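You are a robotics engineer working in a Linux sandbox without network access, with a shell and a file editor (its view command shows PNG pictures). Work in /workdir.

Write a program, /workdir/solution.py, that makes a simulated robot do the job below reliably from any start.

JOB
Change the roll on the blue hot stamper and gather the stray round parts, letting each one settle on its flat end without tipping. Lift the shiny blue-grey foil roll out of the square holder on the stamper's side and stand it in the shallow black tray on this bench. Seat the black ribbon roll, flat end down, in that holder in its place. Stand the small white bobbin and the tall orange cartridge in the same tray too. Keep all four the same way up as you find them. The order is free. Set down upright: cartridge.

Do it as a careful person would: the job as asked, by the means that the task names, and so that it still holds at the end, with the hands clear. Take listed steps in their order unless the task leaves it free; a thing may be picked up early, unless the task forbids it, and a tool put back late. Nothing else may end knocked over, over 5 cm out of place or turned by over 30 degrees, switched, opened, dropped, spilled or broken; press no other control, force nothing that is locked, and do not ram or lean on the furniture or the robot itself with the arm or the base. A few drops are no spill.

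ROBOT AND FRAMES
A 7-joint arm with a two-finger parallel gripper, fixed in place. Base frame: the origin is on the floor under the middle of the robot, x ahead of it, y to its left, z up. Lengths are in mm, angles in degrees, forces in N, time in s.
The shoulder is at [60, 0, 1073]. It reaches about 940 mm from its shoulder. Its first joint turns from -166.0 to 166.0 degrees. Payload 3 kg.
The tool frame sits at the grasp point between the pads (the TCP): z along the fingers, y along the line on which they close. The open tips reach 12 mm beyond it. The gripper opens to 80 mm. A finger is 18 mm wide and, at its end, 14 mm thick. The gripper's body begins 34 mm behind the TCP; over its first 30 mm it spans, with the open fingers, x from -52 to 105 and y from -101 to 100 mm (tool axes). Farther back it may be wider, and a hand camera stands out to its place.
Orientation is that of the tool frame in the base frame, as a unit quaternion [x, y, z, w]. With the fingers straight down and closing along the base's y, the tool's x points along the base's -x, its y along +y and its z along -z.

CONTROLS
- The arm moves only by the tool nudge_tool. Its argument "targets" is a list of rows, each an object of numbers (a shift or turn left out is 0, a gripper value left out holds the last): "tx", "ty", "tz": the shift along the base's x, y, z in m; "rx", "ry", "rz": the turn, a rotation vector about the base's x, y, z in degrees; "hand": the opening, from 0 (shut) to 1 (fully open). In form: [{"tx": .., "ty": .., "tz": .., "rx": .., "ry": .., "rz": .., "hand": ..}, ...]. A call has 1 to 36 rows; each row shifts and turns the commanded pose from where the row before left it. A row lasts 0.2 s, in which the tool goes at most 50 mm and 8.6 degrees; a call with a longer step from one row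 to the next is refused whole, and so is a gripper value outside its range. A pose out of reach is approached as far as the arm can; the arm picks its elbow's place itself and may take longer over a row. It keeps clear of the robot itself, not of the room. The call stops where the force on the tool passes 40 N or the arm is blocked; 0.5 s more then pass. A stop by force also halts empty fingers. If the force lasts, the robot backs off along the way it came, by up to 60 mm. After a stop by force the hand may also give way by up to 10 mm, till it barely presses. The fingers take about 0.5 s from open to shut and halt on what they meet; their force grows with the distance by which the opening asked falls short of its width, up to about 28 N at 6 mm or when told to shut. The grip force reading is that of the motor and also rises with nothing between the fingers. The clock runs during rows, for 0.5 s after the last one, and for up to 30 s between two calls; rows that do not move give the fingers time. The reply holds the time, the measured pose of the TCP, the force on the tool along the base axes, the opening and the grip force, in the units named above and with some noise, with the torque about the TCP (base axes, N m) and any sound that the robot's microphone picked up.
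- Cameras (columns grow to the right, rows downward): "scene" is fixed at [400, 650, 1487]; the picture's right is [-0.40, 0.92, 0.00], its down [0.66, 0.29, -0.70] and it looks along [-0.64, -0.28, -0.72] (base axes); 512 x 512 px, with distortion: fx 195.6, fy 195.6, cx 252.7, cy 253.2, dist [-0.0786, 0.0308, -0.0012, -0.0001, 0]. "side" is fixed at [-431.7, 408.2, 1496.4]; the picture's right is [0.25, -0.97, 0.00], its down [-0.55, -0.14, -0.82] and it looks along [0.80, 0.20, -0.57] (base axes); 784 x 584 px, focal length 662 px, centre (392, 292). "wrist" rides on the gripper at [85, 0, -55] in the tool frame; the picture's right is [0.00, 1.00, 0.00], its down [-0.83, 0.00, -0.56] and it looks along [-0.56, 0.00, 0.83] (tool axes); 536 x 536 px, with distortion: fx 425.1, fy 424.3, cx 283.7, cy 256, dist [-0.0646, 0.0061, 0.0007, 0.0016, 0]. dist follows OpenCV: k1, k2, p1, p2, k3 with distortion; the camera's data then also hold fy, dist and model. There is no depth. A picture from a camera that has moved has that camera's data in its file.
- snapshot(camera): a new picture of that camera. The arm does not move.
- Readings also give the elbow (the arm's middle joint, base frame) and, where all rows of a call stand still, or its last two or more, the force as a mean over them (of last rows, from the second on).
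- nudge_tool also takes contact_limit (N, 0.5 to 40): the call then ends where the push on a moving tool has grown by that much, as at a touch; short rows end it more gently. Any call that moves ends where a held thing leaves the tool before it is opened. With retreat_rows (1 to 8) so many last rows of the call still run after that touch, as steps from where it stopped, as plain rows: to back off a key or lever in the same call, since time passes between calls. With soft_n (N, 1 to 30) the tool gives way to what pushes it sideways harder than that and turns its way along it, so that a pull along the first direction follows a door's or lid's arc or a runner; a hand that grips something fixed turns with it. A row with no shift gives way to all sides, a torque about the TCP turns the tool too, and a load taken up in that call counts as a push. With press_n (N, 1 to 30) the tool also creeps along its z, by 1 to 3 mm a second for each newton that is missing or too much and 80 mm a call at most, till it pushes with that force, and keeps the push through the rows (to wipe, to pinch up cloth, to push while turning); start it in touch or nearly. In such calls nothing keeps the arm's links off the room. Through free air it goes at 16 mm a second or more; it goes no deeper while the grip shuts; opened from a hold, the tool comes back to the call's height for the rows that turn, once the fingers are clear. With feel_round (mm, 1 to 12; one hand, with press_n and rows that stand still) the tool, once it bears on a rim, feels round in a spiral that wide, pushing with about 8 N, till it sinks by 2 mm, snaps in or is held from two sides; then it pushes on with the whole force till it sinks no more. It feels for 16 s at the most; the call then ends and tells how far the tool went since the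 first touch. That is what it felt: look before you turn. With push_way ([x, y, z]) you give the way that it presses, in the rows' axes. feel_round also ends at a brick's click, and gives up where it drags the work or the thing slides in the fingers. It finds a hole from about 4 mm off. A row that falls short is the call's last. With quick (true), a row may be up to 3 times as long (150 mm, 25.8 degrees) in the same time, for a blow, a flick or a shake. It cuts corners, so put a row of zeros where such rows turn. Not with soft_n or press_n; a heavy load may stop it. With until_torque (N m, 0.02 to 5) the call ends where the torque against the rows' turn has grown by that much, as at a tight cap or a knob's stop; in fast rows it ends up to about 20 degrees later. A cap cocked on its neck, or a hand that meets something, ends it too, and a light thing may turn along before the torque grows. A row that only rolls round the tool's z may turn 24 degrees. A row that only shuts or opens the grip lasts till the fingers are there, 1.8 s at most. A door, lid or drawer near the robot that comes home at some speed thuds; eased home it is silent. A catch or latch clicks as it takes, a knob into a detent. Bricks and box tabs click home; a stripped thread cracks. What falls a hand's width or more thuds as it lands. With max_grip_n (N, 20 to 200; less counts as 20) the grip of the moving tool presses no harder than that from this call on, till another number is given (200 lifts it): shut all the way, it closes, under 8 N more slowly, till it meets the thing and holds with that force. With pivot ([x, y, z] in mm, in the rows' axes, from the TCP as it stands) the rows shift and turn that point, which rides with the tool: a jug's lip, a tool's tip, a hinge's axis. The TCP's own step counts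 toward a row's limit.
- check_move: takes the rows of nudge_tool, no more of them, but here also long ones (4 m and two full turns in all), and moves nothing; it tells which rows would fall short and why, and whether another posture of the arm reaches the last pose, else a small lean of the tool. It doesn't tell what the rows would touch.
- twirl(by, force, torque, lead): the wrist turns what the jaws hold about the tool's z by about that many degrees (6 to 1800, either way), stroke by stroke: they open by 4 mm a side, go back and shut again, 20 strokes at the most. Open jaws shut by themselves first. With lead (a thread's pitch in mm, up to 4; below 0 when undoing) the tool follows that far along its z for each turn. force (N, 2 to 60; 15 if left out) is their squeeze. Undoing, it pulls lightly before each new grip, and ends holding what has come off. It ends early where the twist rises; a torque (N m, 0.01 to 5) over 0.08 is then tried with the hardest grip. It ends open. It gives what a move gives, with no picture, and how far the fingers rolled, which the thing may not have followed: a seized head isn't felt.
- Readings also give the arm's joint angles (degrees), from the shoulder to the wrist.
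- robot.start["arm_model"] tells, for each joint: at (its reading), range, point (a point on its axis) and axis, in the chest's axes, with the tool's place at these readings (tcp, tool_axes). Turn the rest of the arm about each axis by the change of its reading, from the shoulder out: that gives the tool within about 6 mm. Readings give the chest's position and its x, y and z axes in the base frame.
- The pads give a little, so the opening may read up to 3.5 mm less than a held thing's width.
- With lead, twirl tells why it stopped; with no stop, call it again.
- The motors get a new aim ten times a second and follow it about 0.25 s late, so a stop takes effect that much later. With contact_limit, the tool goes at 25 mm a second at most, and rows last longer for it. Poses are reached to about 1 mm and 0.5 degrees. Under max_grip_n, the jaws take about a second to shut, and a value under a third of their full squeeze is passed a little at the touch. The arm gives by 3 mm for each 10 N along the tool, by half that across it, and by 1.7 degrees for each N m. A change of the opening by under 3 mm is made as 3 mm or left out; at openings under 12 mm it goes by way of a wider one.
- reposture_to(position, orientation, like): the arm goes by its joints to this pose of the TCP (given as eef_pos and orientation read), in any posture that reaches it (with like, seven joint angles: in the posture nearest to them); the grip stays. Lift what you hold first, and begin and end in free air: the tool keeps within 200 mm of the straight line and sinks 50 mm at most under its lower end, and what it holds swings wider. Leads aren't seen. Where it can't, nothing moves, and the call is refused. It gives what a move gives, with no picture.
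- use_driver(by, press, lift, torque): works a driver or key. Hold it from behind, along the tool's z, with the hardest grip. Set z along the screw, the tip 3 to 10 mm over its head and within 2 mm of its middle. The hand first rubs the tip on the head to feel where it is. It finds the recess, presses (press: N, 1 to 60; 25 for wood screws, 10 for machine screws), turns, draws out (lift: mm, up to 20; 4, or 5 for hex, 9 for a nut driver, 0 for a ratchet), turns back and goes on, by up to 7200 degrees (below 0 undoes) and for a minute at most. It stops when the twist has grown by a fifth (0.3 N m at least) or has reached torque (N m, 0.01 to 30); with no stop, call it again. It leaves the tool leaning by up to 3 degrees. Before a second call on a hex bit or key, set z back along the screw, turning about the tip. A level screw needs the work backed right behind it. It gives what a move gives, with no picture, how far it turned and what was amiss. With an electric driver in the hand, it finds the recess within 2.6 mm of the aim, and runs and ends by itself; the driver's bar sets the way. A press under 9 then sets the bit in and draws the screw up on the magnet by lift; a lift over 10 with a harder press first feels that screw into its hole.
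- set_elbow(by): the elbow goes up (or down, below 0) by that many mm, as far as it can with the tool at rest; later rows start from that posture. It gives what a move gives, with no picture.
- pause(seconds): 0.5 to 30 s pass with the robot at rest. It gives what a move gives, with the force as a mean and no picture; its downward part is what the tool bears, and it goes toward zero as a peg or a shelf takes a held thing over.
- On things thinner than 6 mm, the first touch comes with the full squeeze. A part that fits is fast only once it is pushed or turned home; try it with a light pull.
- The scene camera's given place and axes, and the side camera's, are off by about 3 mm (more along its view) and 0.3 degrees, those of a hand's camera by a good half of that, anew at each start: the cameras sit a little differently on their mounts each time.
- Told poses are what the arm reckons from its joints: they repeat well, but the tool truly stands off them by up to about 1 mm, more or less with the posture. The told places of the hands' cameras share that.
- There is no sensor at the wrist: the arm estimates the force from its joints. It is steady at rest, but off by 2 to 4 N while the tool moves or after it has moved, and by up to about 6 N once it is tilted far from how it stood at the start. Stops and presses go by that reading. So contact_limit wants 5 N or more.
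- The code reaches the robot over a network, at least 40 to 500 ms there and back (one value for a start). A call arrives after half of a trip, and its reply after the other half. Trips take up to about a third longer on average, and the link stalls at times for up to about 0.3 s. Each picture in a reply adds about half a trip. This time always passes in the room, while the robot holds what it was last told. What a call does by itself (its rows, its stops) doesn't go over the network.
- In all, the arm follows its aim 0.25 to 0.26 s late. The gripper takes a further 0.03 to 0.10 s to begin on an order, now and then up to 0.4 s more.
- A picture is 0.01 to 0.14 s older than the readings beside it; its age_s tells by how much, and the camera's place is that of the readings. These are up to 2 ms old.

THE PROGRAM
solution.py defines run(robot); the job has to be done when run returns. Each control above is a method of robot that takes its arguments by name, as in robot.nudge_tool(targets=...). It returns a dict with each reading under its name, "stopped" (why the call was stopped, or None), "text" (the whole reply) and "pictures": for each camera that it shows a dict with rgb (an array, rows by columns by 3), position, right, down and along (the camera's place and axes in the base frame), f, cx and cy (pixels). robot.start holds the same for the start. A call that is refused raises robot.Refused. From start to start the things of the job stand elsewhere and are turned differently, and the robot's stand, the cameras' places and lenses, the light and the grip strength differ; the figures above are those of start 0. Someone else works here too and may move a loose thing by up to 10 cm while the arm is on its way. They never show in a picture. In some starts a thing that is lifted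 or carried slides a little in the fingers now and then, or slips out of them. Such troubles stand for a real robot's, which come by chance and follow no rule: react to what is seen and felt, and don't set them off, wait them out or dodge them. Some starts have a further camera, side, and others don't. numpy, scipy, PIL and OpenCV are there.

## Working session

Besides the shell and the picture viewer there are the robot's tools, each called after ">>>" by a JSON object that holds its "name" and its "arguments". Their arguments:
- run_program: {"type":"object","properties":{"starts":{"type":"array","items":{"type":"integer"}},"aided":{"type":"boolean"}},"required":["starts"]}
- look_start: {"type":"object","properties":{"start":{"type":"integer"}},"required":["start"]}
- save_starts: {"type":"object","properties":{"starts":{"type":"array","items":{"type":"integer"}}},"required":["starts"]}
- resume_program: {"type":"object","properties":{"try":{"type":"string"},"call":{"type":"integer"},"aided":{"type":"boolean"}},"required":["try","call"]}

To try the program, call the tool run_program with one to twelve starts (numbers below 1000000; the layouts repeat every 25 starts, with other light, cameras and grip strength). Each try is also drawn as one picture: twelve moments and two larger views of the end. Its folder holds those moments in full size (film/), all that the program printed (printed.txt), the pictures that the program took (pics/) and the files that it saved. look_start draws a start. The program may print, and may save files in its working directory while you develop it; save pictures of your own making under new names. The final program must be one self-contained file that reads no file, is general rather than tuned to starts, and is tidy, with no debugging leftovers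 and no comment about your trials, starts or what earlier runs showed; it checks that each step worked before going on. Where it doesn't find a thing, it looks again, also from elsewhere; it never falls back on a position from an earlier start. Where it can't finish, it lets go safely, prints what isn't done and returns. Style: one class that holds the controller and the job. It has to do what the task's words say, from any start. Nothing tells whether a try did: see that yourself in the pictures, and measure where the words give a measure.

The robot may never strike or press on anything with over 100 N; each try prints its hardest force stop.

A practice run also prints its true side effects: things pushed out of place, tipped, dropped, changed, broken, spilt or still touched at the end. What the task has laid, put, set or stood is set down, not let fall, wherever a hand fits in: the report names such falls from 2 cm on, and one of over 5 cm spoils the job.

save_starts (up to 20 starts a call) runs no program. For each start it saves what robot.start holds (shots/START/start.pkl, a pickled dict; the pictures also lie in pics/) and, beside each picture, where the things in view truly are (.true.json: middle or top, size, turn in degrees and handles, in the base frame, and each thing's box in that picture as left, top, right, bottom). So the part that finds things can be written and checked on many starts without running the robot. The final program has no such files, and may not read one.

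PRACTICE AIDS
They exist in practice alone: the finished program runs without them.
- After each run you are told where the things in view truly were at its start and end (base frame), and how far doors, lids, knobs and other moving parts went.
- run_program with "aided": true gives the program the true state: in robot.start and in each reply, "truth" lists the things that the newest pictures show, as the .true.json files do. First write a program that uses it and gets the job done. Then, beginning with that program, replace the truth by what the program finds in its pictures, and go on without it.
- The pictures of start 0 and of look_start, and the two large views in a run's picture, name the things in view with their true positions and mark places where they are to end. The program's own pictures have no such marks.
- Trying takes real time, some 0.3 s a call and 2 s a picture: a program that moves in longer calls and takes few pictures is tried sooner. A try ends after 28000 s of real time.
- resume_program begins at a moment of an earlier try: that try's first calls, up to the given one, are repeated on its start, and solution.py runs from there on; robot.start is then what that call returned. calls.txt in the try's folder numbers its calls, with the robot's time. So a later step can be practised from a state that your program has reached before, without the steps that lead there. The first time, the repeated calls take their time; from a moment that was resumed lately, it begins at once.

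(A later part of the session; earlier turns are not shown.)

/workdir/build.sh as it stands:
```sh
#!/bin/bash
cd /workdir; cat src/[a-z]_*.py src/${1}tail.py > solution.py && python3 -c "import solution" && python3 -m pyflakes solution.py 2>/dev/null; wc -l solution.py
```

```bash
cd /workdir && cat src/c_move.py src/g_look.py src/h_job.py src/tail.py src/devtail.py
```

```text
    # ------------------------------------------------------------------ motion

    def nudge(self, rows, **options):
        try:
            self.reading = self.robot.nudge_tool(targets=rows, **options)
        except self.robot.Refused as refusal:
            raise Setback(f"a move was refused: {refusal}") from refusal
        return self.reading["stopped"]

    def rows_through(self, poses):
        """Rows that lead from the measured pose through tool poses."""
        points = np.vstack([self.pose()[:3], poses[:, :3]]) @ self.cell_axes.T
        axes = self.cell_axes @ np.concatenate([self.tool_rotation()[None], tool_axes(poses)])
        turns = Rotation.from_matrix(axes[1:] @ axes[:-1].swapaxes(1, 2)).as_rotvec(degrees=True)
        steps = np.c_[np.diff(points, axis=0) / 1000, turns]
        return [dict(zip(("tx", "ty", "tz", "rx", "ry", "rz"), step)) for step in steps.tolist()]

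    def near_pose(self, like):
        """The measured pose, with its azimuth counted like that of another."""
        pose = self.pose()
        pose[3] = like[3] + wrap(pose[3] - like[3])
        return pose

    def travel(self, poses):
        """Go from the first of the poses through the others, starting and ending each leg gently."""
        step, turn = (18, 4) if self.held else (30, 6)
        for start, goal in zip(poses, poses[1:]):
            start = self.near_pose(start)
            move = goal - start
            count = 1.57 * max(np.linalg.norm(move[:3]) / step, np.hypot(*move[3:]) / turn) + 1
            pieces = int(count // 35) + 1
            share = (1 - np.cos(np.linspace(0, np.pi, int(count / pieces) + 2)[1:, None])) / 2
            for piece in range(pieces):
                stopped = self.nudge(self.rows_through(start + move * (piece + share) / pieces))
                self.check_hold()
                if stopped:
                    raise Setback(f"the arm was stopped: {stopped}")
            miss = self.near_pose(goal) - goal
            if np.linalg.norm(miss[:3]) > 4 or np.abs(miss[3:]).max() > 3:
                raise Setback("the arm fell short")

    def creep(self, goal, step, limit):
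        """Go straight to a near pose in rows of this length; tell whether a touch ended it."""
        start = self.near_pose(goal)
        count = min(int(np.linalg.norm(goal[:3] - start[:3]) / step) + 1, 36)
        return bool(self.nudge(self.rows_through(np.linspace(start, goal, count + 1)[1:]),
                               contact_limit=limit))

    def set_opening(self, width, **options):
        self.nudge([{"hand": min(width / FULL_OPEN, 1.0)}], **options)

    def check_hold(self):
        """Make sure that the part that is carried is still between the fingers."""
        if self.held and (self.reading["grip_width"] < self.grip - 10
                          or "left the tool" in (self.reading.get("stopped") or "")):
            name, self.held = self.held, None
            middle, axis = self.held_pose()
            over_holder = np.linalg.norm(middle[:2]) < HOLDER[1]
            self.parts[name] = self.at_rest(name, middle * (1, 1, over_holder), axis)
            self.fallen.add(name)
            self.lose(name)
            self.unsure.update(PARTS, ["tray"])
            raise Setback(f"the {name} slipped out of the fingers")

    def raise_elbow(self):
        rise = self.plan_elbow()
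        if rise > 8:
            self.reading = self.robot.set_elbow(by=float(rise))

    # ------------------------------------------------------------------ keeping track

    def held_pose(self):
        middle, axis = self.hold
        return self.pose()[:3] + self.tool_rotation() @ middle, self.tool_rotation() @ axis

    def lose(self, name):
        self.unsure.add(name)
        self.missing.add(name)

    def confirm(self, name):
        self.unsure.discard(name)
        self.missing.discard(name)

    def slide_in(self, view):
        """By how much the held part has clearly slid down, judged by the edges that lie across."""
        middle, axis = self.held_pose()
        ahead, drops = (grid.ravel() for grid in np.mgrid[-2:3, -12:42])
        middles = middle + np.outer(ahead, turn_z(self.pose()[3])[:, 0]) - np.outer(drops, UP)
        points, tangents, weights = self.outline(view, self.held, middles, 0 * middles + axis, 24)
        weights *= (1 - tangents[..., 2] ** 2) * self.in_picture(view, points)
        weights *= ~self.behind_fingers(view, points.reshape(-1, 3)).reshape(weights.shape)
        scores = (self.edge_match(view, points, tangents, 0.6) * weights).sum(1) / (weights.sum(1) + 4)
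        # The fingers close a little farther when a part has slid down to their tips.
        at_tips, self.grip = self.reading["grip_width"] < self.grip - 0.7, self.reading["grip_width"]
        if at_tips:
            return drops[np.argmax(scores - (drops < 8))]
        clear = scores.max() > max(scores[abs(drops) < 3].max() + 0.12, 0.3)
        return drops[scores.argmax()] if clear else 0

    def follow_held(self, view):
        """Take note where the held part has clearly slid or turned in the fingers."""
        name, (middle, axis) = self.held, self.held_pose()
        middle = middle - self.slide_in(view) * UP
        straight = self.fit_part(view, name, middle, axis, 2.5, 2.5)
        turned = self.fit_part(view, name, middle, axis, 7, 7, 18)
        if turned.edges > max(straight.edges + 0.2, 0.65):
            middle, axis = turned.middle, turned.axis
        self.parts[name] = (middle, axis)
        self.hold = self.hold_at(self.parts[name], self.pose())

    def follow_tray(self, view):
        """Check the tray's place, and search the picture for it if it is not there."""
        def is_good(fit):
            return fit and min(fit[1]) > 0.5 and fit[2] > 0.52

        fit = None if self.tray is None else self.fit_tray(view, self.tray, 5)
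        if fit and max(fit[1]) > 0.3 and fit[2] < 0.3:
            self.lose("tray")
        if "tray" in self.missing and not is_good(fit):
            fit = self.scan_tray(view)
        if is_good(fit):
            self.tray = fit[0] if "tray" in self.missing else (self.tray + fit[0]) / 2
            self.confirm("tray")

    def at_rest(self, name, middle, axis):
        """The pose nearest to this one in which the part stands or lies on its floor."""
        floor = HOLDER_FLOOR if middle[2] > HOLDER[4] else self.floor_under(middle)
        if axis[2] > 0.7:
            return np.r_[middle[:2], floor + PARTS[name].height / 2], UP
        return np.r_[middle[:2], floor + PARTS[name].radius], np.r_[axis[:2] / np.hypot(*axis[:2]), 0]

    def note(self, name, seen):
        """Record a sighting; a part that is all but at rest on a floor is taken to be so."""
        middle, axis = self.at_rest(name, seen.middle, seen.axis)
        resting = axis @ seen.axis > 0.993 and abs(middle - seen.middle)[2] < 6
        self.parts[name] = (middle, axis) if resting else (seen.middle, seen.axis)
        self.confirm(name)

    def refit(self, view, name, spread, may_lean):
        """The part near its known place: at rest on its floor, unless it clearly leans."""
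        middle, axis = self.at_rest(name, *self.parts[name])
        seen = self.fit_part(view, name, middle, axis, spread, 4, 0 if axis[2] else 8)
        if may_lean and seen.edges < 0.75:
            leaning = self.fit_part(view, name, *self.parts[name], spread, 12, 22)
            if leaning.edges > max(seen.edges + 0.15, 0.6):
                return leaning
        return seen

    def follow_part(self, view, name, wanted):
        """Check that a part is where it was; tell whether it was seen there."""
        middle, axis = self.parts[name]
        if self.part_match(view, name, middle[None], axis[None], 1)[0][0] < 0.5:
            return False
        seen = self.refit(view, name, 7, wanted or 0 != axis[2] != 1)
        sight = self.to_cell(view.eye) - middle
        steep = sight[2] > 0.7 * np.linalg.norm(sight)
        if seen.edges > max(0.42, 0.67 - 0.4 * seen.colour):
            news = name in self.unsure or np.linalg.norm((seen.middle - middle)[:2]) > 3
            if wanted or (steep and news):
                self.note(name, seen)
            return True
        if seen.share > 0.6 and (seen.edges < 0.25 or seen.colour < 0.4 or steep):
            self.lose(name)
        return False

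    def search_part(self, view, name):
        """Search the picture for a part; one that was seen before may also have fallen over."""
        sightings = self.scan_part(view, name)
        if name in self.parts:
            sightings += [*self.scan_part(view, name, lying=True), self.refit(view, name, 15, True)]
        others = [other for other in self.parts if other not in self.missing]
        sightings = [seen for seen in sightings
                     if seen.share > 0.6 and seen.edges > 0.5 and seen.colour > 0.62
                     and seen.edges + seen.colour > 1.3
                     and all(self.part_distance(other, seen.middle[None])[0] > 8 for other in others)]
        if not sightings:
            return False
        seen = max(sightings, key=lambda seen: seen.edges + seen.colour + 0.1 * seen.axis[2])
        if name != "cartridge" and seen.axis[2] < 0.3:
            # Both ends look alike: the top points as it did, or the way that the part toppled.
            middle, axis = self.parts[name]
            hint = seen.middle - middle if axis[2] > 0.7 else axis
            seen = seen._replace(axis=seen.axis * np.copysign(1, seen.axis @ hint))
        self.note(name, seen)
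        return True

    def take_in(self, view, wanted=None):
        """Bring what is known up to date; tell whether the wanted part was seen."""
        if self.held:
            self.parts[self.held] = self.held_pose()
            self.follow_held(view)
        self.follow_tray(view)
        seen = {name for name in list(self.parts)
                if name != self.held and self.follow_part(view, name, name == wanted)}
        seen |= {name for name in reversed(PARTS)
                 if name in self.missing - seen and self.search_part(view, name)}
        return wanted in seen

    def look(self, wanted=None):
        return self.take_in(self.snapshot(), wanted)

    def view_from(self, target, distance):
        """Aim the hand's camera at a point and take a picture; None if there is no way to."""
        try:
            poses, _ = self.cautiously(self.plan_view, (np.array(target, float), distance))
            self.travel(poses)
        except Setback:
            return None
        if not self.held and self.reading["grip_width"] < FULL_OPEN - 5:
            self.set_opening(FULL_OPEN)
        view = self.snapshot()
        self.vain_eyes.append(self.to_cell(view.eye))
        return view

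    def inspect(self, spot, wanted=None):
        view = self.view_from(*spot)
        if view:
            self.take_in(view, wanted)

    def survey(self):
        """Look over the bench, and then from elsewhere, till all things have been seen."""
        self.vain_eyes = []
        self.inspect(OVERVIEW)
        for name in 2 * list(self.parts):
            if name in self.unsure:
                self.inspect((self.parts[name][0], 280), name)
        self.missing |= self.unsure
        for spot in (*SEARCH_VIEWS, OVERVIEW):
            if self.unsure:
                self.inspect(spot)

    # ------------------------------------------------------------------ the job

    def in_holder(self, name):
        return name in self.parts and np.linalg.norm(self.parts[name][0] - HOLDER[5] * UP) < 45

    def is_done(self, name):
        if name not in self.parts or self.tray is None or name in {self.held, *self.fallen}:
            return False
        middle, axis = self.parts[name]
        foot = middle[2] - PARTS[name].height / 2
        if GOALS[name] == "holder":
            return axis[2] == 1 and self.in_holder(name) and abs(foot - HOLDER_FLOOR) < 1
        return axis[2] == 1 and self.fits_in_tray(name, middle) and abs(foot - TRAY_FLOOR) < 1

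    def pending(self):
        return [name for name in GOALS if not self.is_done(name)]

    def ready(self):
        """The parts that can be moved now, those with the fewest setbacks first."""
        names = [name for name in self.pending()
                 if name not in self.unsure and self.setbacks[name] < MOST_SETBACKS
                 and "tray" not in self.unsure
                 and not (GOALS[name] == "holder" and self.in_holder("foil roll"))]
        return sorted(names, key=lambda name: self.setbacks[name] // 3)

    def choose(self, names):
        """What to do with which part, and the way to it.

        A part goes straight to its goal if it can. Else it is stood or laid in a better place,
        or rolled out of a corner.
        """
        moves = [(name, GOALS[name]) for name in names] + [(name, "bench") for name in names]
        lying = [name for name in names if self.parts[name][1][2] < 0.7]
        try:
            way, (name, *_) = self.cautiously(
                self.plan_fetch,
                *((name, place, depth) for name, place in moves
                  for depth in (PARTS[name].depth, *SHALLOW_DEPTHS)),
                *((name, "side", None) for name in lying))
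            return self.fetch, name, way.poses
        except Setback:
            if not lying:
                raise
        way, (name,) = self.cautiously(self.plan_roll, *((name,) for name in lying))
        return self.roll, name, way.poses

    def still_clear(self, poses, hand):
        """Whether a planned way, from its present pose on, still keeps a part of its margins."""
        planned, self.caution = self.caution, max(self.caution - 0.7, -0.2)
        poses = np.array(poses)
        poses[:, 3] += self.pose()[3] - self.near_pose(poses[0])[3]
        clear = self.is_clear(poses[1:], [hand] * len(poses))
        self.caution = planned
        return clear

    def close_in(self, name, poses):
        """Go on to a planned grasp in stages, following the part; return the poses as corrected."""
        for stage, share in enumerate((0.55, 0.85, 1.0, 1.0)):
            before, axis = self.parts[name]
            seen = self.look(name)
            if name in self.unsure or not (seen or stage):
                self.unsure.add(name)
                raise Setback(f"the {name} is not where it was")
            shift = self.parts[name][0] - before
            if np.linalg.norm(shift) > 12 or axis @ self.parts[name][1] < 0.985:
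                raise Setback(f"the {name} has moved")
            if stage and np.linalg.norm(shift) < 3:
                self.parts[name], shift = (before, axis), np.zeros(3)
            if self.holder is None and self.in_holder(name):
                self.holder = self.parts[name][0][:2]
            poses = shifted(poses, shift)
            goal = poses[0] + share * (poses[1] - poses[0])
            if stage == 3 and not shift.any():
                break
            if not self.still_clear([poses[0], goal, poses[1]], self.reaching(name)):
                raise Setback(f"the way to the {name} is too tight")
            if self.creep(goal, 5, 9):
                self.bad_grasps.append(poses[1])
                raise Setback(f"the hand met something on its way to the {name}")
        return poses

    def fetch(self, name, poses):
        """Take the part and lift it clear; put it back if the grip has become poor."""
        self.set_opening(self.reaching(name).opening)
        self.bad_grasps.append(poses[-2])
        self.travel(poses[:-2])
        self.bad_grasps.pop()
        try:
            before, grasp, lifted = self.close_in(name, poses[-3:])
            self.set_opening(0, max_grip_n=GRIP_FORCE)
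            placing = self.parts[name]
            hold = self.hold_at(placing, self.pose())
            width = PARTS[name].height if hold[1][1] else 2 * PARTS[name].radius
            if not -6 < self.reading["grip_width"] - width < 3:
                self.set_opening(self.reaching(name).opening)
                self.bad_grasps.append(grasp)
                self.unsure.add(name)
                raise Setback(f"the fingers missed the {name}")
        except Setback:
            self.creep(poses[-3], 5, 12)
            raise
        self.held, self.hold, self.grip = name, hold, self.reading["grip_width"]
        self.creep(lifted, 4, 20)
        self.check_hold()
        self.look()
        if np.linalg.norm(self.hold[0] - hold[0]) > 6 and self.setbacks[name] < MOST_SETBACKS - 4:
            self.creep(grasp, 1.5, 6)
            self.check_hold()
            self.let_go(placing, before)
            raise Setback(f"the {name} slid in the fingers and was put back")

    def roll(self, name, poses):
        """Press lightly on a lying part with the fingertips and draw them across it."""
        middle, axis = self.parts[name]
        stroke = (poses[-1] - poses[-2])[:3]
        self.set_opening(self.reaching(name).opening)
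        self.travel(poses[:-2])
        seen = self.look(name)
        shift = (self.parts[name][0] - middle) * (1, 1, 0)
        self.unsure.add(name)
        if not seen or np.linalg.norm(shift) > 8:
            raise Setback(f"the {name} is not where it was")
        self.set_opening(0, max_grip_n=GRIP_FORCE)
        touched = (self.creep(shifted(poses[-2], shift + 6 * UP), 4, 8)
                   or self.creep(shifted(poses[-2], shift - 8 * UP), 1.0, 6))
        if touched and self.pose()[2] < poses[-2][2] + 5:
            self.nudge([{"tz": -0.001}])
            self.creep(shifted(self.pose(), stroke), 2, 20)
            self.parts[name] = (middle + shift + stroke / 2, axis)
        self.creep(shifted(self.pose(), (poses[-3] - poses[-2])[:3]), 5, 20)

    def spot_is_good(self, name, place, foot):
        if place == "holder":
            return True
        in_tray = "tray" not in self.unsure and self.fits_in_tray(name, foot, TRAY_WALL + 3)
        return self.gaps(name, foot[None, :2])[0] > 3 and (in_tray or place != "tray")

    def let_down(self, name, place, foot):
        """Lower the held part till it bears on the floor of its place; return the way back out."""
        if place == "holder" and self.holder_misses:
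            foot = foot + turn_z(135.0 * self.holder_misses) @ (3, 0, 0)
        for last in (False, True):
            self.look()
            hover, down, away = self.setting_down(name, place, self.hold, [foot], [self.pose()[3]])[0]
            if not self.spot_is_good(name, place, foot):
                raise Setback(f"the place for the {name} has changed")
            if not self.still_clear([hover, down, away], self.releasing(name)):
                raise Setback(f"the way down for the {name} is too tight")
            if last:
                break
            self.creep(shifted(down, 18 * UP), 3, 8)
            self.check_hold()
        touched = self.creep(shifted(down, -9 * UP), 1.0, 6)
        self.check_hold()
        if not touched or self.pose()[2] - down[2] > (8 if place == "holder" else 12):
            self.holder_misses += place == "holder"
            self.creep(hover, 4, 20)
            raise Setback(f"the {name} did not come to rest on its place")
        return away

    def deliver(self, places):
        """Carry the held part to the first of the places that can be reached, and set it down."""
        name = self.held
        (way, foot), (_, place) = self.cautiously(self.plan_carry,
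                                                  *((name, place) for place in places))
        route = way.poses[:-2]
        self.travel(route[:2])
        for i in range(2, len(route)):
            self.look()
            if not self.still_clear(route[i - 1:], self.hand_now()):
                raise Setback(f"the way for the {name} is no longer clear")
            self.travel(route[i - 1:i + 1])
        away = self.let_down(name, place, foot)
        self.fallen.discard(name)
        self.let_go(self.at_rest(name, *self.held_pose()), away)
        self.look(name)

    def let_go(self, placing, away):
        """Open the fingers and draw them back."""
        name, self.held = self.held, None
        self.parts[name] = placing
        self.unsure.add(name)
        self.set_opening(self.releasing(name).opening)
        self.creep(away, 5, 12)

    def let_go_anyhow(self):
        """Set the held part down on the bench, or failing that on whatever is under it."""
        try:
            self.deliver(("bench", "side", "tray"))
        except Setback:
            for _ in range(6):
                if not self.held or self.creep(shifted(self.pose(), -60 * UP), 2, 6):
                    break
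            if self.held:
                self.let_go(self.held_pose(), backed_off(self.pose(), 50))

    def step(self):
        """Move one part, or go on with the one that is held, and then look round."""
        names = [self.held] if self.held else self.ready()
        try:
            if not self.held:
                self.raise_elbow()
                action, name, poses = self.choose(names)
                names = [name]
                action(name, poses)
            if self.held:
                self.deliver((GOALS[self.held], "bench", "side"))
            self.setbacks[names[0]] += not self.is_done(names[0])
        except Setback as setback:
            print(f"Setback: {setback}.")
            for name in names:
                self.setbacks[name] += 1
            if self.held and self.setbacks[self.held] >= MOST_SETBACKS - 2:
                self.let_go_anyhow()
        if not self.held or "tray" in self.unsure:
            self.survey()

    def run(self):
        try:
            self.find_cell()
            if self.unsure:
                self.survey()
            checked = False
            for _ in range(MOST_STEPS):
                if self.held or self.ready():
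                    self.step()
                    checked = False
                elif checked:
                    break
                else:
                    self.unsure.update(PARTS, ["tray"])
                    self.survey()
                    checked = True
            if self.held:
                self.let_go_anyhow()
        except Setback as setback:
            print(f"Stopped: {setback}.")
        for name in PARTS:
            if not self.is_done(name):
                print(f"Not done: the {name} has not been set in the {GOALS[name]}.")
            elif name in self.unsure:
                print(f"Not confirmed: the {name} was set in the {GOALS[name]} but not seen there again.")
        if not self.pending():
            print("Done: the ribbon roll is in the holder and the other three stand in the tray.")


def run(robot):
    RollChanger(robot).run()


class Dev(RollChanger):
    NM={'foil roll':'foil roll','ribbon roll':'ribbon roll','bobbin':'bobbin','glue cartridge':'cartridge','tray':'tray'}
    def say(self,tag):
        r=self.reading
        print(f"{r['time_s']:.1f} {tag} {self.pose().round(1)} F{r['force']} w{r['grip_width']} {(r.get('stopped') or '')[:90]}")
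    def snapshot(self,camera='wrist'):
        import inspect
        tag=[f.function for f in inspect.stack() if f.function in('close_in','fetch','roll','let_down','deliver','survey','find_cell')][0]
        r=self.robot.snapshot(camera=camera); self.truth=r.get('truth') or []
        self.log.append((f'{tag} {len(self.log)}',camera,r['pictures'][camera],r.get('truth'),{k:v for k,v in self.reading.items() if k not in('truth','pictures','text')},self.held))
        self.states.append(dict(parts=dict(self.parts),tray=self.tray,unsure=set(self.unsure),missing=set(self.missing),fallen=set(self.fallen),grip=self.grip,hold=self.hold,held=self.held,cell_origin=self.cell_origin,cell_axes=self.cell_axes,camera_shift=self.camera_shift,camera_turn=self.camera_turn,holder=self.holder))
        self.say(f'pic{len(self.log)-1} {tag}')
        return self.make_view(r['pictures'][camera],camera)
    def take_in(self,view,wanted=None):
        hold=self.hold; out=super().take_in(view,wanted); s=''
        for t in self.truth:
            n=self.NM.get(t['name'])
            if n:
                c=self.to_cell(t['centre']); last=self.last.get(n); self.last[n]=c
                if last is not None and n!=self.held and np.linalg.norm(c-last)>6 and n!=self.lastheld: print('   TRUTH MOVED',n,last.round(),c.round(),t.get('tilt'))
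                if n=='tray': e=None if self.tray is None else np.linalg.norm(self.tray[:2]-c[:2])
                else: e=np.linalg.norm(self.parts[n][0]-c) if n in self.parts else None
                s+=f" {n[:3]}={'?' if e is None else '%.1f'%e}"+(f"/t{t['tilt']}" if t.get('tilt',0)>1 else '')
        if not self.held or self.lastheld!=self.held: self.lastheld=self.held
        print('   ',out,'unsure',[n[:3]+'!'*(n in self.missing) for n in sorted(self.unsure)],s, ('HOLD CHANGED %s %s'%((self.hold[0]-hold[0]).round(1),np.degrees(np.cross(hold[1],self.hold[1])[1]).round(1))) if self.held and (np.linalg.norm(hold[0]-self.hold[0])>1.5 or hold[1]@self.hold[1]<.9995) else '')
        return out
    def cautiously(self,planner,*ch):
        out=super().cautiously(planner,*ch)
        if planner.__name__!='plan_view' or self.caution<1: print('plan',planner.__name__,out[1],self.caution)
        return out
    def travel(self,poses):
        try: super().travel(poses)
        except Setback as e:
            if 'fell short' in str(e) or 'was stopped' in str(e):
                self.say('SHORT'); print(np.round(poses,1).tolist(),self.joints(),self.reading['text'][:400])
            raise
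    def nudge(self,rows,**o):
        out=super().nudge(rows,**o)
        if out: self.say('stop')
        return out
def run(robot):
    import sys,pickle; out=sys.stdout; sys.stdout=open('dbg.txt','w',buffering=1); np.set_printoptions(suppress=True)
    c=Dev(robot); c.log=[]; c.states=[]; c.last={}; c.lastheld=None; c.truth=[]
    try: c.run()
    finally:
        h=[t for t in robot.start.get('truth',[]) if t['name']=='hot stamper foil holder']
        o,R=(np.array([*h[0]['top'][:2],0.]),turn_z(h[0]['yaw'])) if h else (c.cell_origin,c.cell_axes)
        print('cell err',c.to_cell(o),c.to_cell(o+R@[400,-200,0])-[400,-200,0],'holder',c.holder)
        pickle.dump((o,R,c.log),open('log.pkl','wb')); pickle.dump(c.states,open('states.pkl','wb'))
```

>>> {"name": "resume_program", "arguments": {"try": "runs/015_start42", "call": 127, "aided": true}}

```text
start 42: the program ran to its end; ended at 544 s after 113 calls; force stops 0; side effects: none; picture: runs/016_start42/film.png
truly, at the start (base frame, mm): foil roll middle [219.0, 757.0, 983.0], turned -45.0 degrees; tray middle [178.0, 498.0, 754.0], turned 44.0 degrees; ribbon roll middle [365.0, 218.0, 763.0], turned -107.0 degrees; hot stamper foil holder top [219.0, 757.0, 963.0], turned -45.0 degrees; bobbin middle [351.0, 542.0, 759.0], turned -22.0 degrees; glue cartridge middle [429.0, 554.0, 796.0], turned -26.0 degrees; hot stamper heat dial middle [41.0, 704.0, 1183.0], turned to 0.0 degrees (shut 0.0, open 240.0); hot stamper right start button middle [25.0, 605.0, 813.0], slid to -0.0 (shut 0.0, open 5.0)
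truly, at the end (base frame, mm): foil roll middle [184.0, 447.0, 767.0], turned -36.0 degrees; tray middle [178.0, 498.0, 754.0], turned 44.0 degrees; ribbon roll middle [219.0, 756.0, 983.0], turned 37.0 degrees; hot stamper foil holder top [219.0, 757.0, 963.0], turned -45.0 degrees; bobbin middle [220.0, 512.0, 763.0], turned 7.0 degrees; glue cartridge middle [136.0, 485.0, 800.0], turned -46.0 degrees; hot stamper hot head middle [96.0, 808.0, 1032.0], slid to -0.0 (shut 0.0, open 76.0); hot stamping instruction sleeve middle [-17.0, 923.0, 1438.0], turned to 0.0 degrees (shut -12.0, open 50.0); hot stamper right start button middle [25.0, 605.0, 813.0], slid to -0.0 (shut 0.0, open 5.0); hot staker power switch middle [469.0, 377.0, 1183.0], turned to 0.0 degrees (shut 0.0, open 90.0)
truly, parts that move: hot stamper heat dial turns from 0 (shut) to 240 (open) degrees: 0 at the start, 0 to 0 on the way, 0 at the end; hot stamper right start button slides from 0 (shut) to 5 (open) mm: -0 at the start, -0 to -0 on the way, -0 at the end; hot staker power switch turns from 0 (shut) to 90 (open) degrees: 0 at the start, 0 to 0 on the way, 0 at the end; hot stamper hot head slides from 0 (shut) to 76 (open) mm: -0 at the start, -0 to -0 on the way, -0 at the end; hot staker heat dial turns from 0 (shut) to 240 (open) degrees: -0 at the start, -0 to -0 on the way, -0 at the end; hot staker hot head slides from 0 (shut) to 74 (open) mm: -0 at the start, -0 to -0 on the way, -0 at the end; hot staker left start button slides from 0 (shut) to 5 (open) mm: -0 at the start, -0 to -0 on the way, -0 at the end; hot stamping instruction sleeve turns from -12 (shut) to 50 (open) degrees: 0 at the start, 0 to 0 on the way, 0 at the end
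```

```bash
cd /workdir && cat runs/016_start42/dbg.txt | cut -c1-220
```

```text
278.2 pic0 survey [ 161.  -122.5 1169.6   59.8  -34. ] F[0.8, 0.5, -0.5] w80.0 
    False unsure []  foi=1.3 tra=1.9 rib=0.5 bob=1.4 car=1.3/t90 
plan plan_roll ('cartridge',) 0.6
295.2 pic1 roll [ 314.3   50.   832.6 -164.9   35. ] F[1.9, 0.6, 1.6] w59.0 
    True unsure []  foi=1.3 tra=1.9 rib=0.5 bob=1.4 car=1.5/t90 
301.9 stop [ 330.4   52.4  794.8 -164.8   35.1] F[-0.2, 0.0, 2.9] w0.0 stopped in row 9: the force on the tool changed by as much as was asked; the commanded pos
316.6 pic2 survey [ 216.8  -80.8 1169.5 -165.2  -33.9] F[-0.8, 1.8, -0.8] w79.7 
    False unsure []  foi=1.3 tra=1.3 rib=0.5 bob=1.4 car=3.3/t90 
plan plan_roll ('cartridge',) 1.0
330.2 pic3 roll [301.8  49.1 828.8  -0.2 -44.8] F[-0.5, 0.5, 0.2] w58.8 
    True unsure []  foi=1.3 tra=1.3 rib=0.5 bob=1.4 car=1.0/t90 
337.1 stop [325.3  52.1 793.9   0.2 -45.2] F[1.8, 0.1, 1.4] w0.0 stopped in row 10: the force on the tool changed by as much as was asked; the commanded po
351.8 pic4 survey [ 201.8  -84.5 1170.4   14.6  -25.8] F[2.0, 1.1, -0.8] w79.8 
   TRUTH MOVED cartridge [317.  53. 762.] [302.  55. 762.] 90
    False unsure []  foi=1.3 tra=1.3 rib=0.5 bob=1.4 car=0.8/t90 
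plan plan_roll ('cartridge',) 1.0
359.5 pic5 roll [291.8  44.1 828.9  29.9 -45. ] F[1.0, 0.8, 1.0] w58.8 
    True unsure []  foi=1.3 tra=1.3 rib=0.5 bob=1.4 car=0.9/t90 
366.4 stop [309.6  53.5 794.6  30.5 -45.1] F[1.6, 0.9, 0.6] w0.0 stopped in row 10: the force on the tool changed by as much as was asked; the commanded po
381.6 pic6 survey [ 152.5 -116.4 1169.1   44.7  -34.3] F[0.4, 0.7, 1.2] w79.6 
   TRUTH MOVED cartridge [302.  55. 762.] [280.  57. 762.] 90
    False unsure []  foi=1.3 tra=1.7 rib=0.5 bob=1.4 car=1.0/t90 
plan plan_roll ('cartridge',) 1.0
389.5 pic7 roll [276.6  48.8 832.2  29.9 -35. ] F[0.3, 0.2, 0.7] w58.5 
    True unsure []  foi=1.3 tra=1.7 rib=0.5 bob=1.4 car=0.9/t90 
396.5 stop [289.3  57.1 795.   29.9 -35. ] F[0.4, 1.3, 1.3] w0.0 stopped in row 9: the force on the tool changed by as much as was asked; the commanded pos
411.4 pic8 survey [ 146.6 -108.7 1169.5   30.1  -34. ] F[0.5, 0.3, 1.3] w79.8 
   TRUTH MOVED cartridge [280.  57. 762.] [260.  57. 762.] 90
    False unsure []  foi=1.3 tra=1.7 rib=0.5 bob=1.4 car=1.2/t90 
plan plan_roll ('cartridge',) 1.0
419.6 pic9 roll [262.1  53.5 834.2  30.1 -24.9] F[-0.2, 1.1, -0.1] w58.8 
    True unsure []  foi=1.3 tra=1.7 rib=0.5 bob=1.4 car=0.6/t90 
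426.7 stop [270.9  58.6 794.6  30.2 -25. ] F[0.0, 0.1, 1.1] w0.0 stopped in row 9: the force on the tool changed by as much as was asked; the commanded pos
441.4 pic10 survey [ 146.7 -108.5 1170.1   29.9  -33.9] F[0.4, 0.5, 1.3] w79.7 
   TRUTH MOVED cartridge [260.  57. 762.] [240.  58. 762.] 90
    False unsure []  foi=1.3 tra=1.9 rib=0.5 bob=1.4 car=0.8/t90 
plan plan_fetch ('cartridge', 'tray', 19.0) 1.0
449.4 pic11 close_in [243.7  91.7 843.1  85.2   0. ] F[0.0, 1.5, 0.5] w58.8 
    True unsure []  foi=1.3 tra=1.9 rib=0.5 bob=1.4 car=0.8/t90 
452.3 pic12 close_in [241.9  94.  800.5  85.6  -0.1] F[-0.2, 0.0, -0.1] w58.8 
    True unsure []  foi=1.3 tra=1.9 rib=0.5 bob=1.4 car=1.0/t90 
454.6 pic13 close_in [242.2  92.4 775.3  85.6  -0.1] F[0.0, 0.0, -0.4] w58.8 
    True unsure []  foi=1.3 tra=1.9 rib=0.5 bob=1.4 car=0.7/t90 
456.3 pic14 close_in [242.4  92.4 763.4  85.6   0.3] F[0.2, 0.7, 0.5] w58.8 
    True unsure []  foi=1.3 tra=1.9 rib=0.5 bob=1.4 car=1.1/t90 
460.8 pic15 fetch [242.   92.4 796.2  85.4  -0.1] F[0.3, 1.5, -1.6] w36.1 
    False unsure []  foi=1.3 tra=1.9 rib=0.5 bob=1.4 car=0.6/t90 
plan plan_carry ('cartridge', 'tray') 1.0
466.2 stop [186.3 -16.8 804.9  73.4  -1.8] F[1.3, 1.7, 0.4] w0.0 stopped in row 12: the held thing left the tool; the commanded pose is now the measured on
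Setback: the cartridge slipped out of the fingers.
472.6 pic16 survey [ 189.8 -126.8 1169.7  104.8  -34. ] F[-1.5, 1.3, 0.9] w79.7 
    False unsure []  foi=2.6 tra=2.1 rib=0.8 bob=2.7 car=2.2/t90 
plan plan_fetch ('cartridge', 'side', None) 1.0
483.9 pic17 close_in [248.4 -16.9 843.4  68.3  -0.2] F[0.0, 0.1, -0.2] w58.8 
    True unsure []  foi=2.6 tra=2.1 rib=0.8 bob=2.7 car=1.8/t90 
487.2 pic18 close_in [249.5 -20.3 799.6  68.3   0. ] F[1.2, 0.9, 0.4] w58.8 
    True unsure []  foi=2.6 tra=2.1 rib=0.8 bob=2.7 car=1.3/t90 
489.4 pic19 close_in [250.1 -18.9 776.1  68.2  -0.1] F[-0.1, 1.8, 0.2] w58.8 
    True unsure []  foi=2.6 tra=2.1 rib=0.8 bob=2.7 car=0.8/t90 
491.3 pic20 close_in [250.6 -19.9 763.1  68.2  -0.2] F[-0.4, 1.7, 0.4] w58.8 
    True unsure []  foi=2.6 tra=2.1 rib=0.8 bob=2.7 car=0.9/t90 
495.8 pic21 fetch [250.3 -19.9 795.6  68.2   0.1] F[0.3, 1.2, 0.3] w37.1 
    False unsure []  foi=2.6 tra=2.1 rib=0.8 bob=2.7 car=1.6/t90 
plan plan_carry ('cartridge', 'tray') 0.3
502.6 pic22 deliver [ 186.5 -165.2  878.4   67.7   -8.3] F[1.0, 0.6, -1.3] w37.1 
    False unsure []  foi=2.6 tra=2.1 rib=0.8 bob=2.7 car=1.1/t82 
507.9 pic23 deliver [ 130.5 -231.9  830.8   67.1  -50.1] F[0.4, 1.1, -1.1] w37.1 
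    False unsure []  foi=2.6 tra=2.1 rib=0.8 bob=2.7 car=1.3/t40 
513.5 pic24 let_down [ 131.9 -250.7  831.2   80.1  -90. ] F[0.6, 1.5, -0.6] w37.1 
    False unsure []  foi=2.6 tra=2.1 rib=0.8 bob=2.7 car=0.7/t2 
515.9 pic25 let_down [ 132.4 -249.8  816.5   80.1  -90. ] F[-0.3, 1.7, -0.4] w36.9 
    False unsure []  foi=2.6 tra=2.1 rib=0.8 bob=2.7 car=0.4/t2 
521.5 stop [ 132.4 -249.7  798.8   80.   -89.4] F[1.1, 2.7, 0.5] w36.9 stopped in row 21: the force on the tool changed by as much as was asked; the commanded po
524.7 pic26 deliver [ 126.1 -284.3  807.2   80.1  -89.8] F[0.4, 0.9, 0.2] w48.9 
    True unsure []  foi=2.6 tra=2.1 rib=0.8 bob=1.8 car=0.7 
533.2 pic27 survey [ 131.5 -174.8 1159.6   59.9  -42.3] F[-0.7, 1.7, 0.9] w80.0 
    False unsure []  foi=2.6 tra=1.9 rib=0.8 bob=1.8 car=0.7 
535.3 pic28 survey [ 131.6 -173.5 1160.6   60.   -41.9] F[-1.0, 1.4, 1.0] w80.0 
    False unsure ['rib']  foi=1.7 tra=1.9 rib=0.8 bob=1.1 car=1.6 
543.5 pic29 survey [  26.5  -25.8 1168.9  134.8  -33.8] F[-1.1, 2.4, -0.3] w80.0 
    True unsure []  foi=1.7 tra=1.8 rib=0.5 bob=1.1 car=1.6 
Done: the ribbon roll is in the holder and the other three stand in the tray.
cell err [-0.55797588  1.4903247   0.        ] [0.27343191 3.16185339 0.        ] holder [0.23187728 0.71552868]
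```

View /workdir/runs/016_start42/film.png

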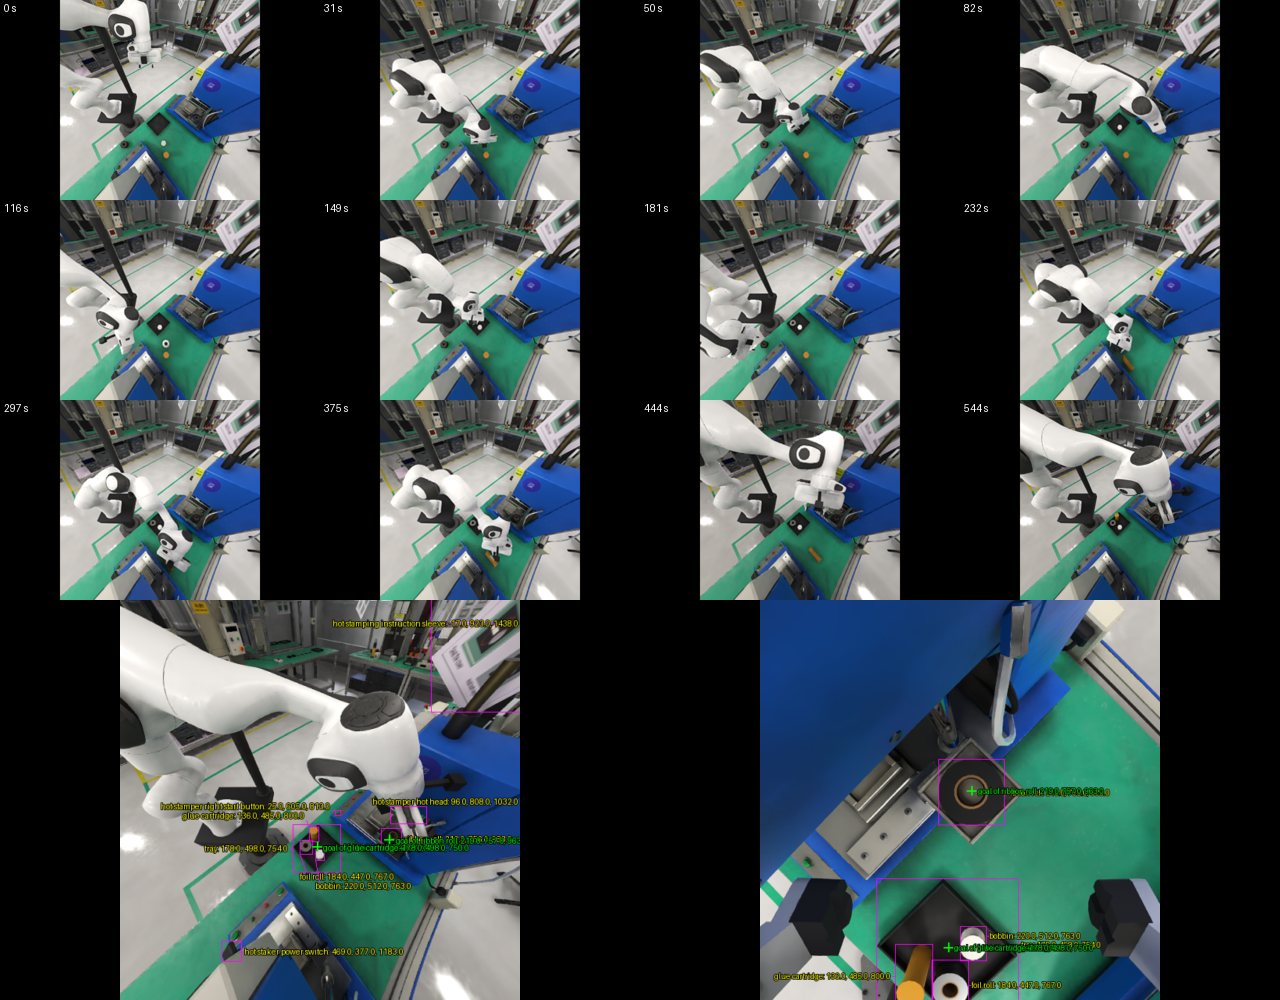

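```bash
cd /workdir && ./build.sh dev && cat randtest.py | head -50 && (OMP_NUM_THREADS=1 timeout 500 python3 randtest.py car 1 24 > /tmp/rc.txt 2>&1 &) ; OMP_NUM_THREADS=1 timeout 500 python3 randtest.py lie 5 30 > /tmp/rl.txt 2>&1; sleep 20; tail -30 /tmp/rc.txt | cut -c1-160; tail -34 /tmp/rl.txt | cut -c1-160
```

```text
1746 solution.py
from plantest import *
mode=sys.argv[1]; rng=np.random.default_rng(int(sys.argv[2]))
for k in range(int(sys.argv[3])):
    s=int(rng.integers(25)); c=mkp(s)
    n=rng.choice(list(PARTS)) if mode!='car' else 'cartridge'; p=PARTS[n]
    if n=='ribbon roll': c.parts['foil roll']=(np.r_[c.tray[:2],767],UP)
    old=c.parts[n][0]
    for _ in range(999):
        a=rng.uniform(0,2*np.pi); ax=UP if mode=='up' else np.array([np.cos(a),np.sin(a),0])
        if n=='foil roll' or mode!='up' or rng.random()<.3: xy=rng.uniform((20,-290),(340,60))
        else: xy=old[:2]+rng.uniform(40,100)*np.array([np.cos(a),np.sin(a)])
        m=np.r_[xy,743+(p.height/2 if mode=='up' else p.radius)]
        E=m+np.outer([-1,0,1],ax*(1,1,0))*(p.height/2-p.radius*.5)
        if c.bench_room(E).min()>p.radius+2 and c.gaps(n,E[:,:2]).min()>3 and (np.abs(c.to_tray(E))-TRAY_HALF).max(1).min()>p.radius+2: break
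    c.parts[n]=(m,ax); c.ready=lambda:[n]; t=time.time(); out=''
    for j in range(9):
        try: out+=move(c)
        except Setback as e: out+=' X'
        if c.is_done(n): break
    print('OK ' if c.is_done(n) else 'BAD',s,n[:3],xy.round(),'hd%.0f'%np.degrees(a) if mode!='up' else '',out,'%.0fs'%(time.time()-t),flush=True)
OK  11 car [66. 42.] hd342  car>t l30>-60 h54,49| 3s
OK  12 car [155.  -0.] hd112  car>t l0>-90 h55,51| 4s
OK  6 car [126. -14.] hd194  car>s l-20 h57,56| car>t l20>-70 h47,40| 11s
OK  10 car [67. -3.] hd271  roll1.0/-55 roll1.0/-45 car>t l-40>50 h51,44| 7s
OK  1 car [81. -9.] hd283  car>t C0.3,1.0 l-35>55 h68,92| 4s
OK  17 car [46.  9.] hd69  roll1.0/-55 roll1.0/-55 roll1.0/-45 car>t l20>-70 h53,47| 8s
OK  16 car [ 171. -194.] hd316  car>t l-45>45 h48,40| 4s
OK  21 car [227. -38.] hd3  car>t C1.0,0.3 l0>-90 h51,47| 5s
OK  10 car [ 89. -66.] hd101  roll1.0/-25 car>s l10 h66,60| car>t l-40>50 h54,55| 11s
OK  20 car [ 328. -237.] hd290  car>t l-45>45 h98| 5s
OK  1 car [236.  32.] hd9  car>t C0.3,1.0 l-10>80 h63,88| 7s
BAD 12 car [  77. -151.] hd249  roll1.0/-25 roll1.0/-25 roll1.0/-25 roll1.0/-25 roll1.0/-25 roll1.0/-25 roll1.0/-25 roll1.0/-25 roll1.0/-25 14s
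OK  12 car [142. -36.] hd228  car>t l0>-90 h53,52| 3s
OK  0 car [158.  14.] hd235  car>t l5>-85 h50,42| 4s
BAD 7 car [  43. -200.] hd92  roll1.0/25 roll1.0/25 roll1.0/25 roll1.0/15 roll1.0/25 roll1.0/15 roll1.0/15 roll1.0/15 roll1.0/15 15s
OK  15 car [155. -57.] hd135  car>t C0.3,0.3 l-10>80 h53,47| 11s
OK  14 car [289. -36.] hd211  car>t l-40>50 h50,43| 5s
OK  11 car [268. -13.] hd350  car>s l-15 h58,63| car>t l25>-65 h51,51| 10s
OK  17 car [114. -21.] hd283  car>t l20>-70 h53,54| 4s
BAD 18 car [68. 48.] hd189  roll1.0/-55 roll1.0/45 roll1.0/35 roll1.0/45 roll1.0/45 roll1.0/45 roll1.0/35 roll1.0/25 roll1.0/35 39s
BAD 12 car [  80. -153.] hd264  roll1.0/-25 roll1.0/-25 roll1.0/-25 roll1.0/-25 roll1.0/-25 roll1.0/-25 roll1.0/-25 roll1.0/-25 roll1.0/-25 14s
OK  10 car [ 289. -153.] hd83  roll1.0/-5 roll1.0/5 car>t C0.6,1.0 l-40>50 h52,41| 8s
OK  24 car [ 242. -107.] hd225  car>t l-30>60 h47,67| 4s
OK  24 car [ 225. -157.] hd130  car>t l-25>65 h53,61| 4s
OK  16 car [ 185. -190.] hd291  car>t l-50>40 h48,43| 5s
OK  24 foi [ 290. -153.] hd323  foi>s l-15 h66,66| foi>t l30>-60 h55,49| 11s
OK  15 rib [ 39. -96.] hd244  rib>s l-45>0 h65,66| rib>h l-35>55 h67,299| 7s
OK  22 rib [ 41. -52.] hd317  rib>h C0.6,1.0 l-50>40 h65,59,98,259| 4s
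OK  3 car [307.  15.] hd82  roll1.0/-45 roll1.0/-35 roll1.0/-25 roll1.0/-25 roll1.0/-15 car>s l-5 h59,64| car>t l-35>55 h49,43| 24s
OK  7 foi [  85. -176.] hd157  foi>s l5 h156,132| foi>t C0.6,1.0 l30>-60 h96,43| 12s
OK  7 car [ 68. -46.] hd114  roll1.0/35 car>s l-40 h55,66| car>t l5>-85 h55,50| 11s
OK  14 rib [ 182. -113.] hd288  rib>h l-40>50 h47,263| 3s
OK  24 foi [ 319. -260.] hd5  foi>s C0.3,1.0 l-20 h67,67| foi>t C0.6,0.6 l-45>45 h53,48,41| 16s
OK  21 car [236. -51.] hd267  car>s l-5 h59,57| car>t l-30>60 h49,44| 11s
OK  16 rib [ 225. -253.] hd80  rib>h C0.3,0.6 l-15>75 h94,231| 3s
OK  4 bob [248. -76.] hd137  bob>b l-35>55 h54,52| bob>t l10 h37,40| 11s
OK  4 car [ 150. -264.] hd57  car>t l-35>55 h57,50| 5s
OK  4 car [  88. -219.] hd54  car>t l-30>60 h53,44| 4s
OK  6 foi [271.  39.] hd245  foi>t l30>-60 h56,47| 3s
OK  6 rib [129.  -2.] hd254  rib>h l25>-65 h57,52,269| 3s
OK  10 foi [182. -36.] hd314  foi>t l35>-55 h52,44| 4s
OK  23 bob [ 190. -123.] hd15  bob>s l0 h57,57| bob>t l-35>55 h58,54| 8s
OK  0 car [ 253. -106.] hd215  car>t l15>-75 h57,50| 5s
OK  20 bob [ 235. -223.] hd199  bob>s l0 h54,59| bob>t l50>-40 h41,48| 9s
OK  1 car [99. 11.] hd6  car>t l20>-70 h56,50| 4s
OK  8 foi [ 237. -114.] hd69  foi>t C0.6,1.0 l-25>65 h75,50| 6s
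BAD 1 bob [ 84. -34.] hd332  X X X X X X X X X 13s
OK  10 rib [ 98. -76.] hd321  rib>h C0.6,1.0 l-45>45 h67,63,62,47,99,266| 7s
OK  21 car [ 293. -151.] hd37  car>s l-20 h70,63| car>t l10>-80 h48,43| 10s
OK  3 car [263.  -2.] hd38  car>s l-5 h56,57| car>t l-45>45 h54,50| 10s
OK  18 rib [  39. -193.] hd130  rib>s C0.6,0.6 l-55>0 h55,67,66,71,81| rib>h l-25>65 h154,303| 11s
OK  24 foi [ 193. -135.] hd22  foi>t l30>-60 h41,43| 4s
OK  6 foi [318. -51.] hd24  foi>s l-35 h65,65| foi>t C0.3,0.3 l15>-75 h61,50| 10s
OK  2 rib [100.  22.] hd173  roll1.0/-35 rib>s C0.6,0.6 l-20 h65,66| rib>h l20>-70 h44,281| 9s
```

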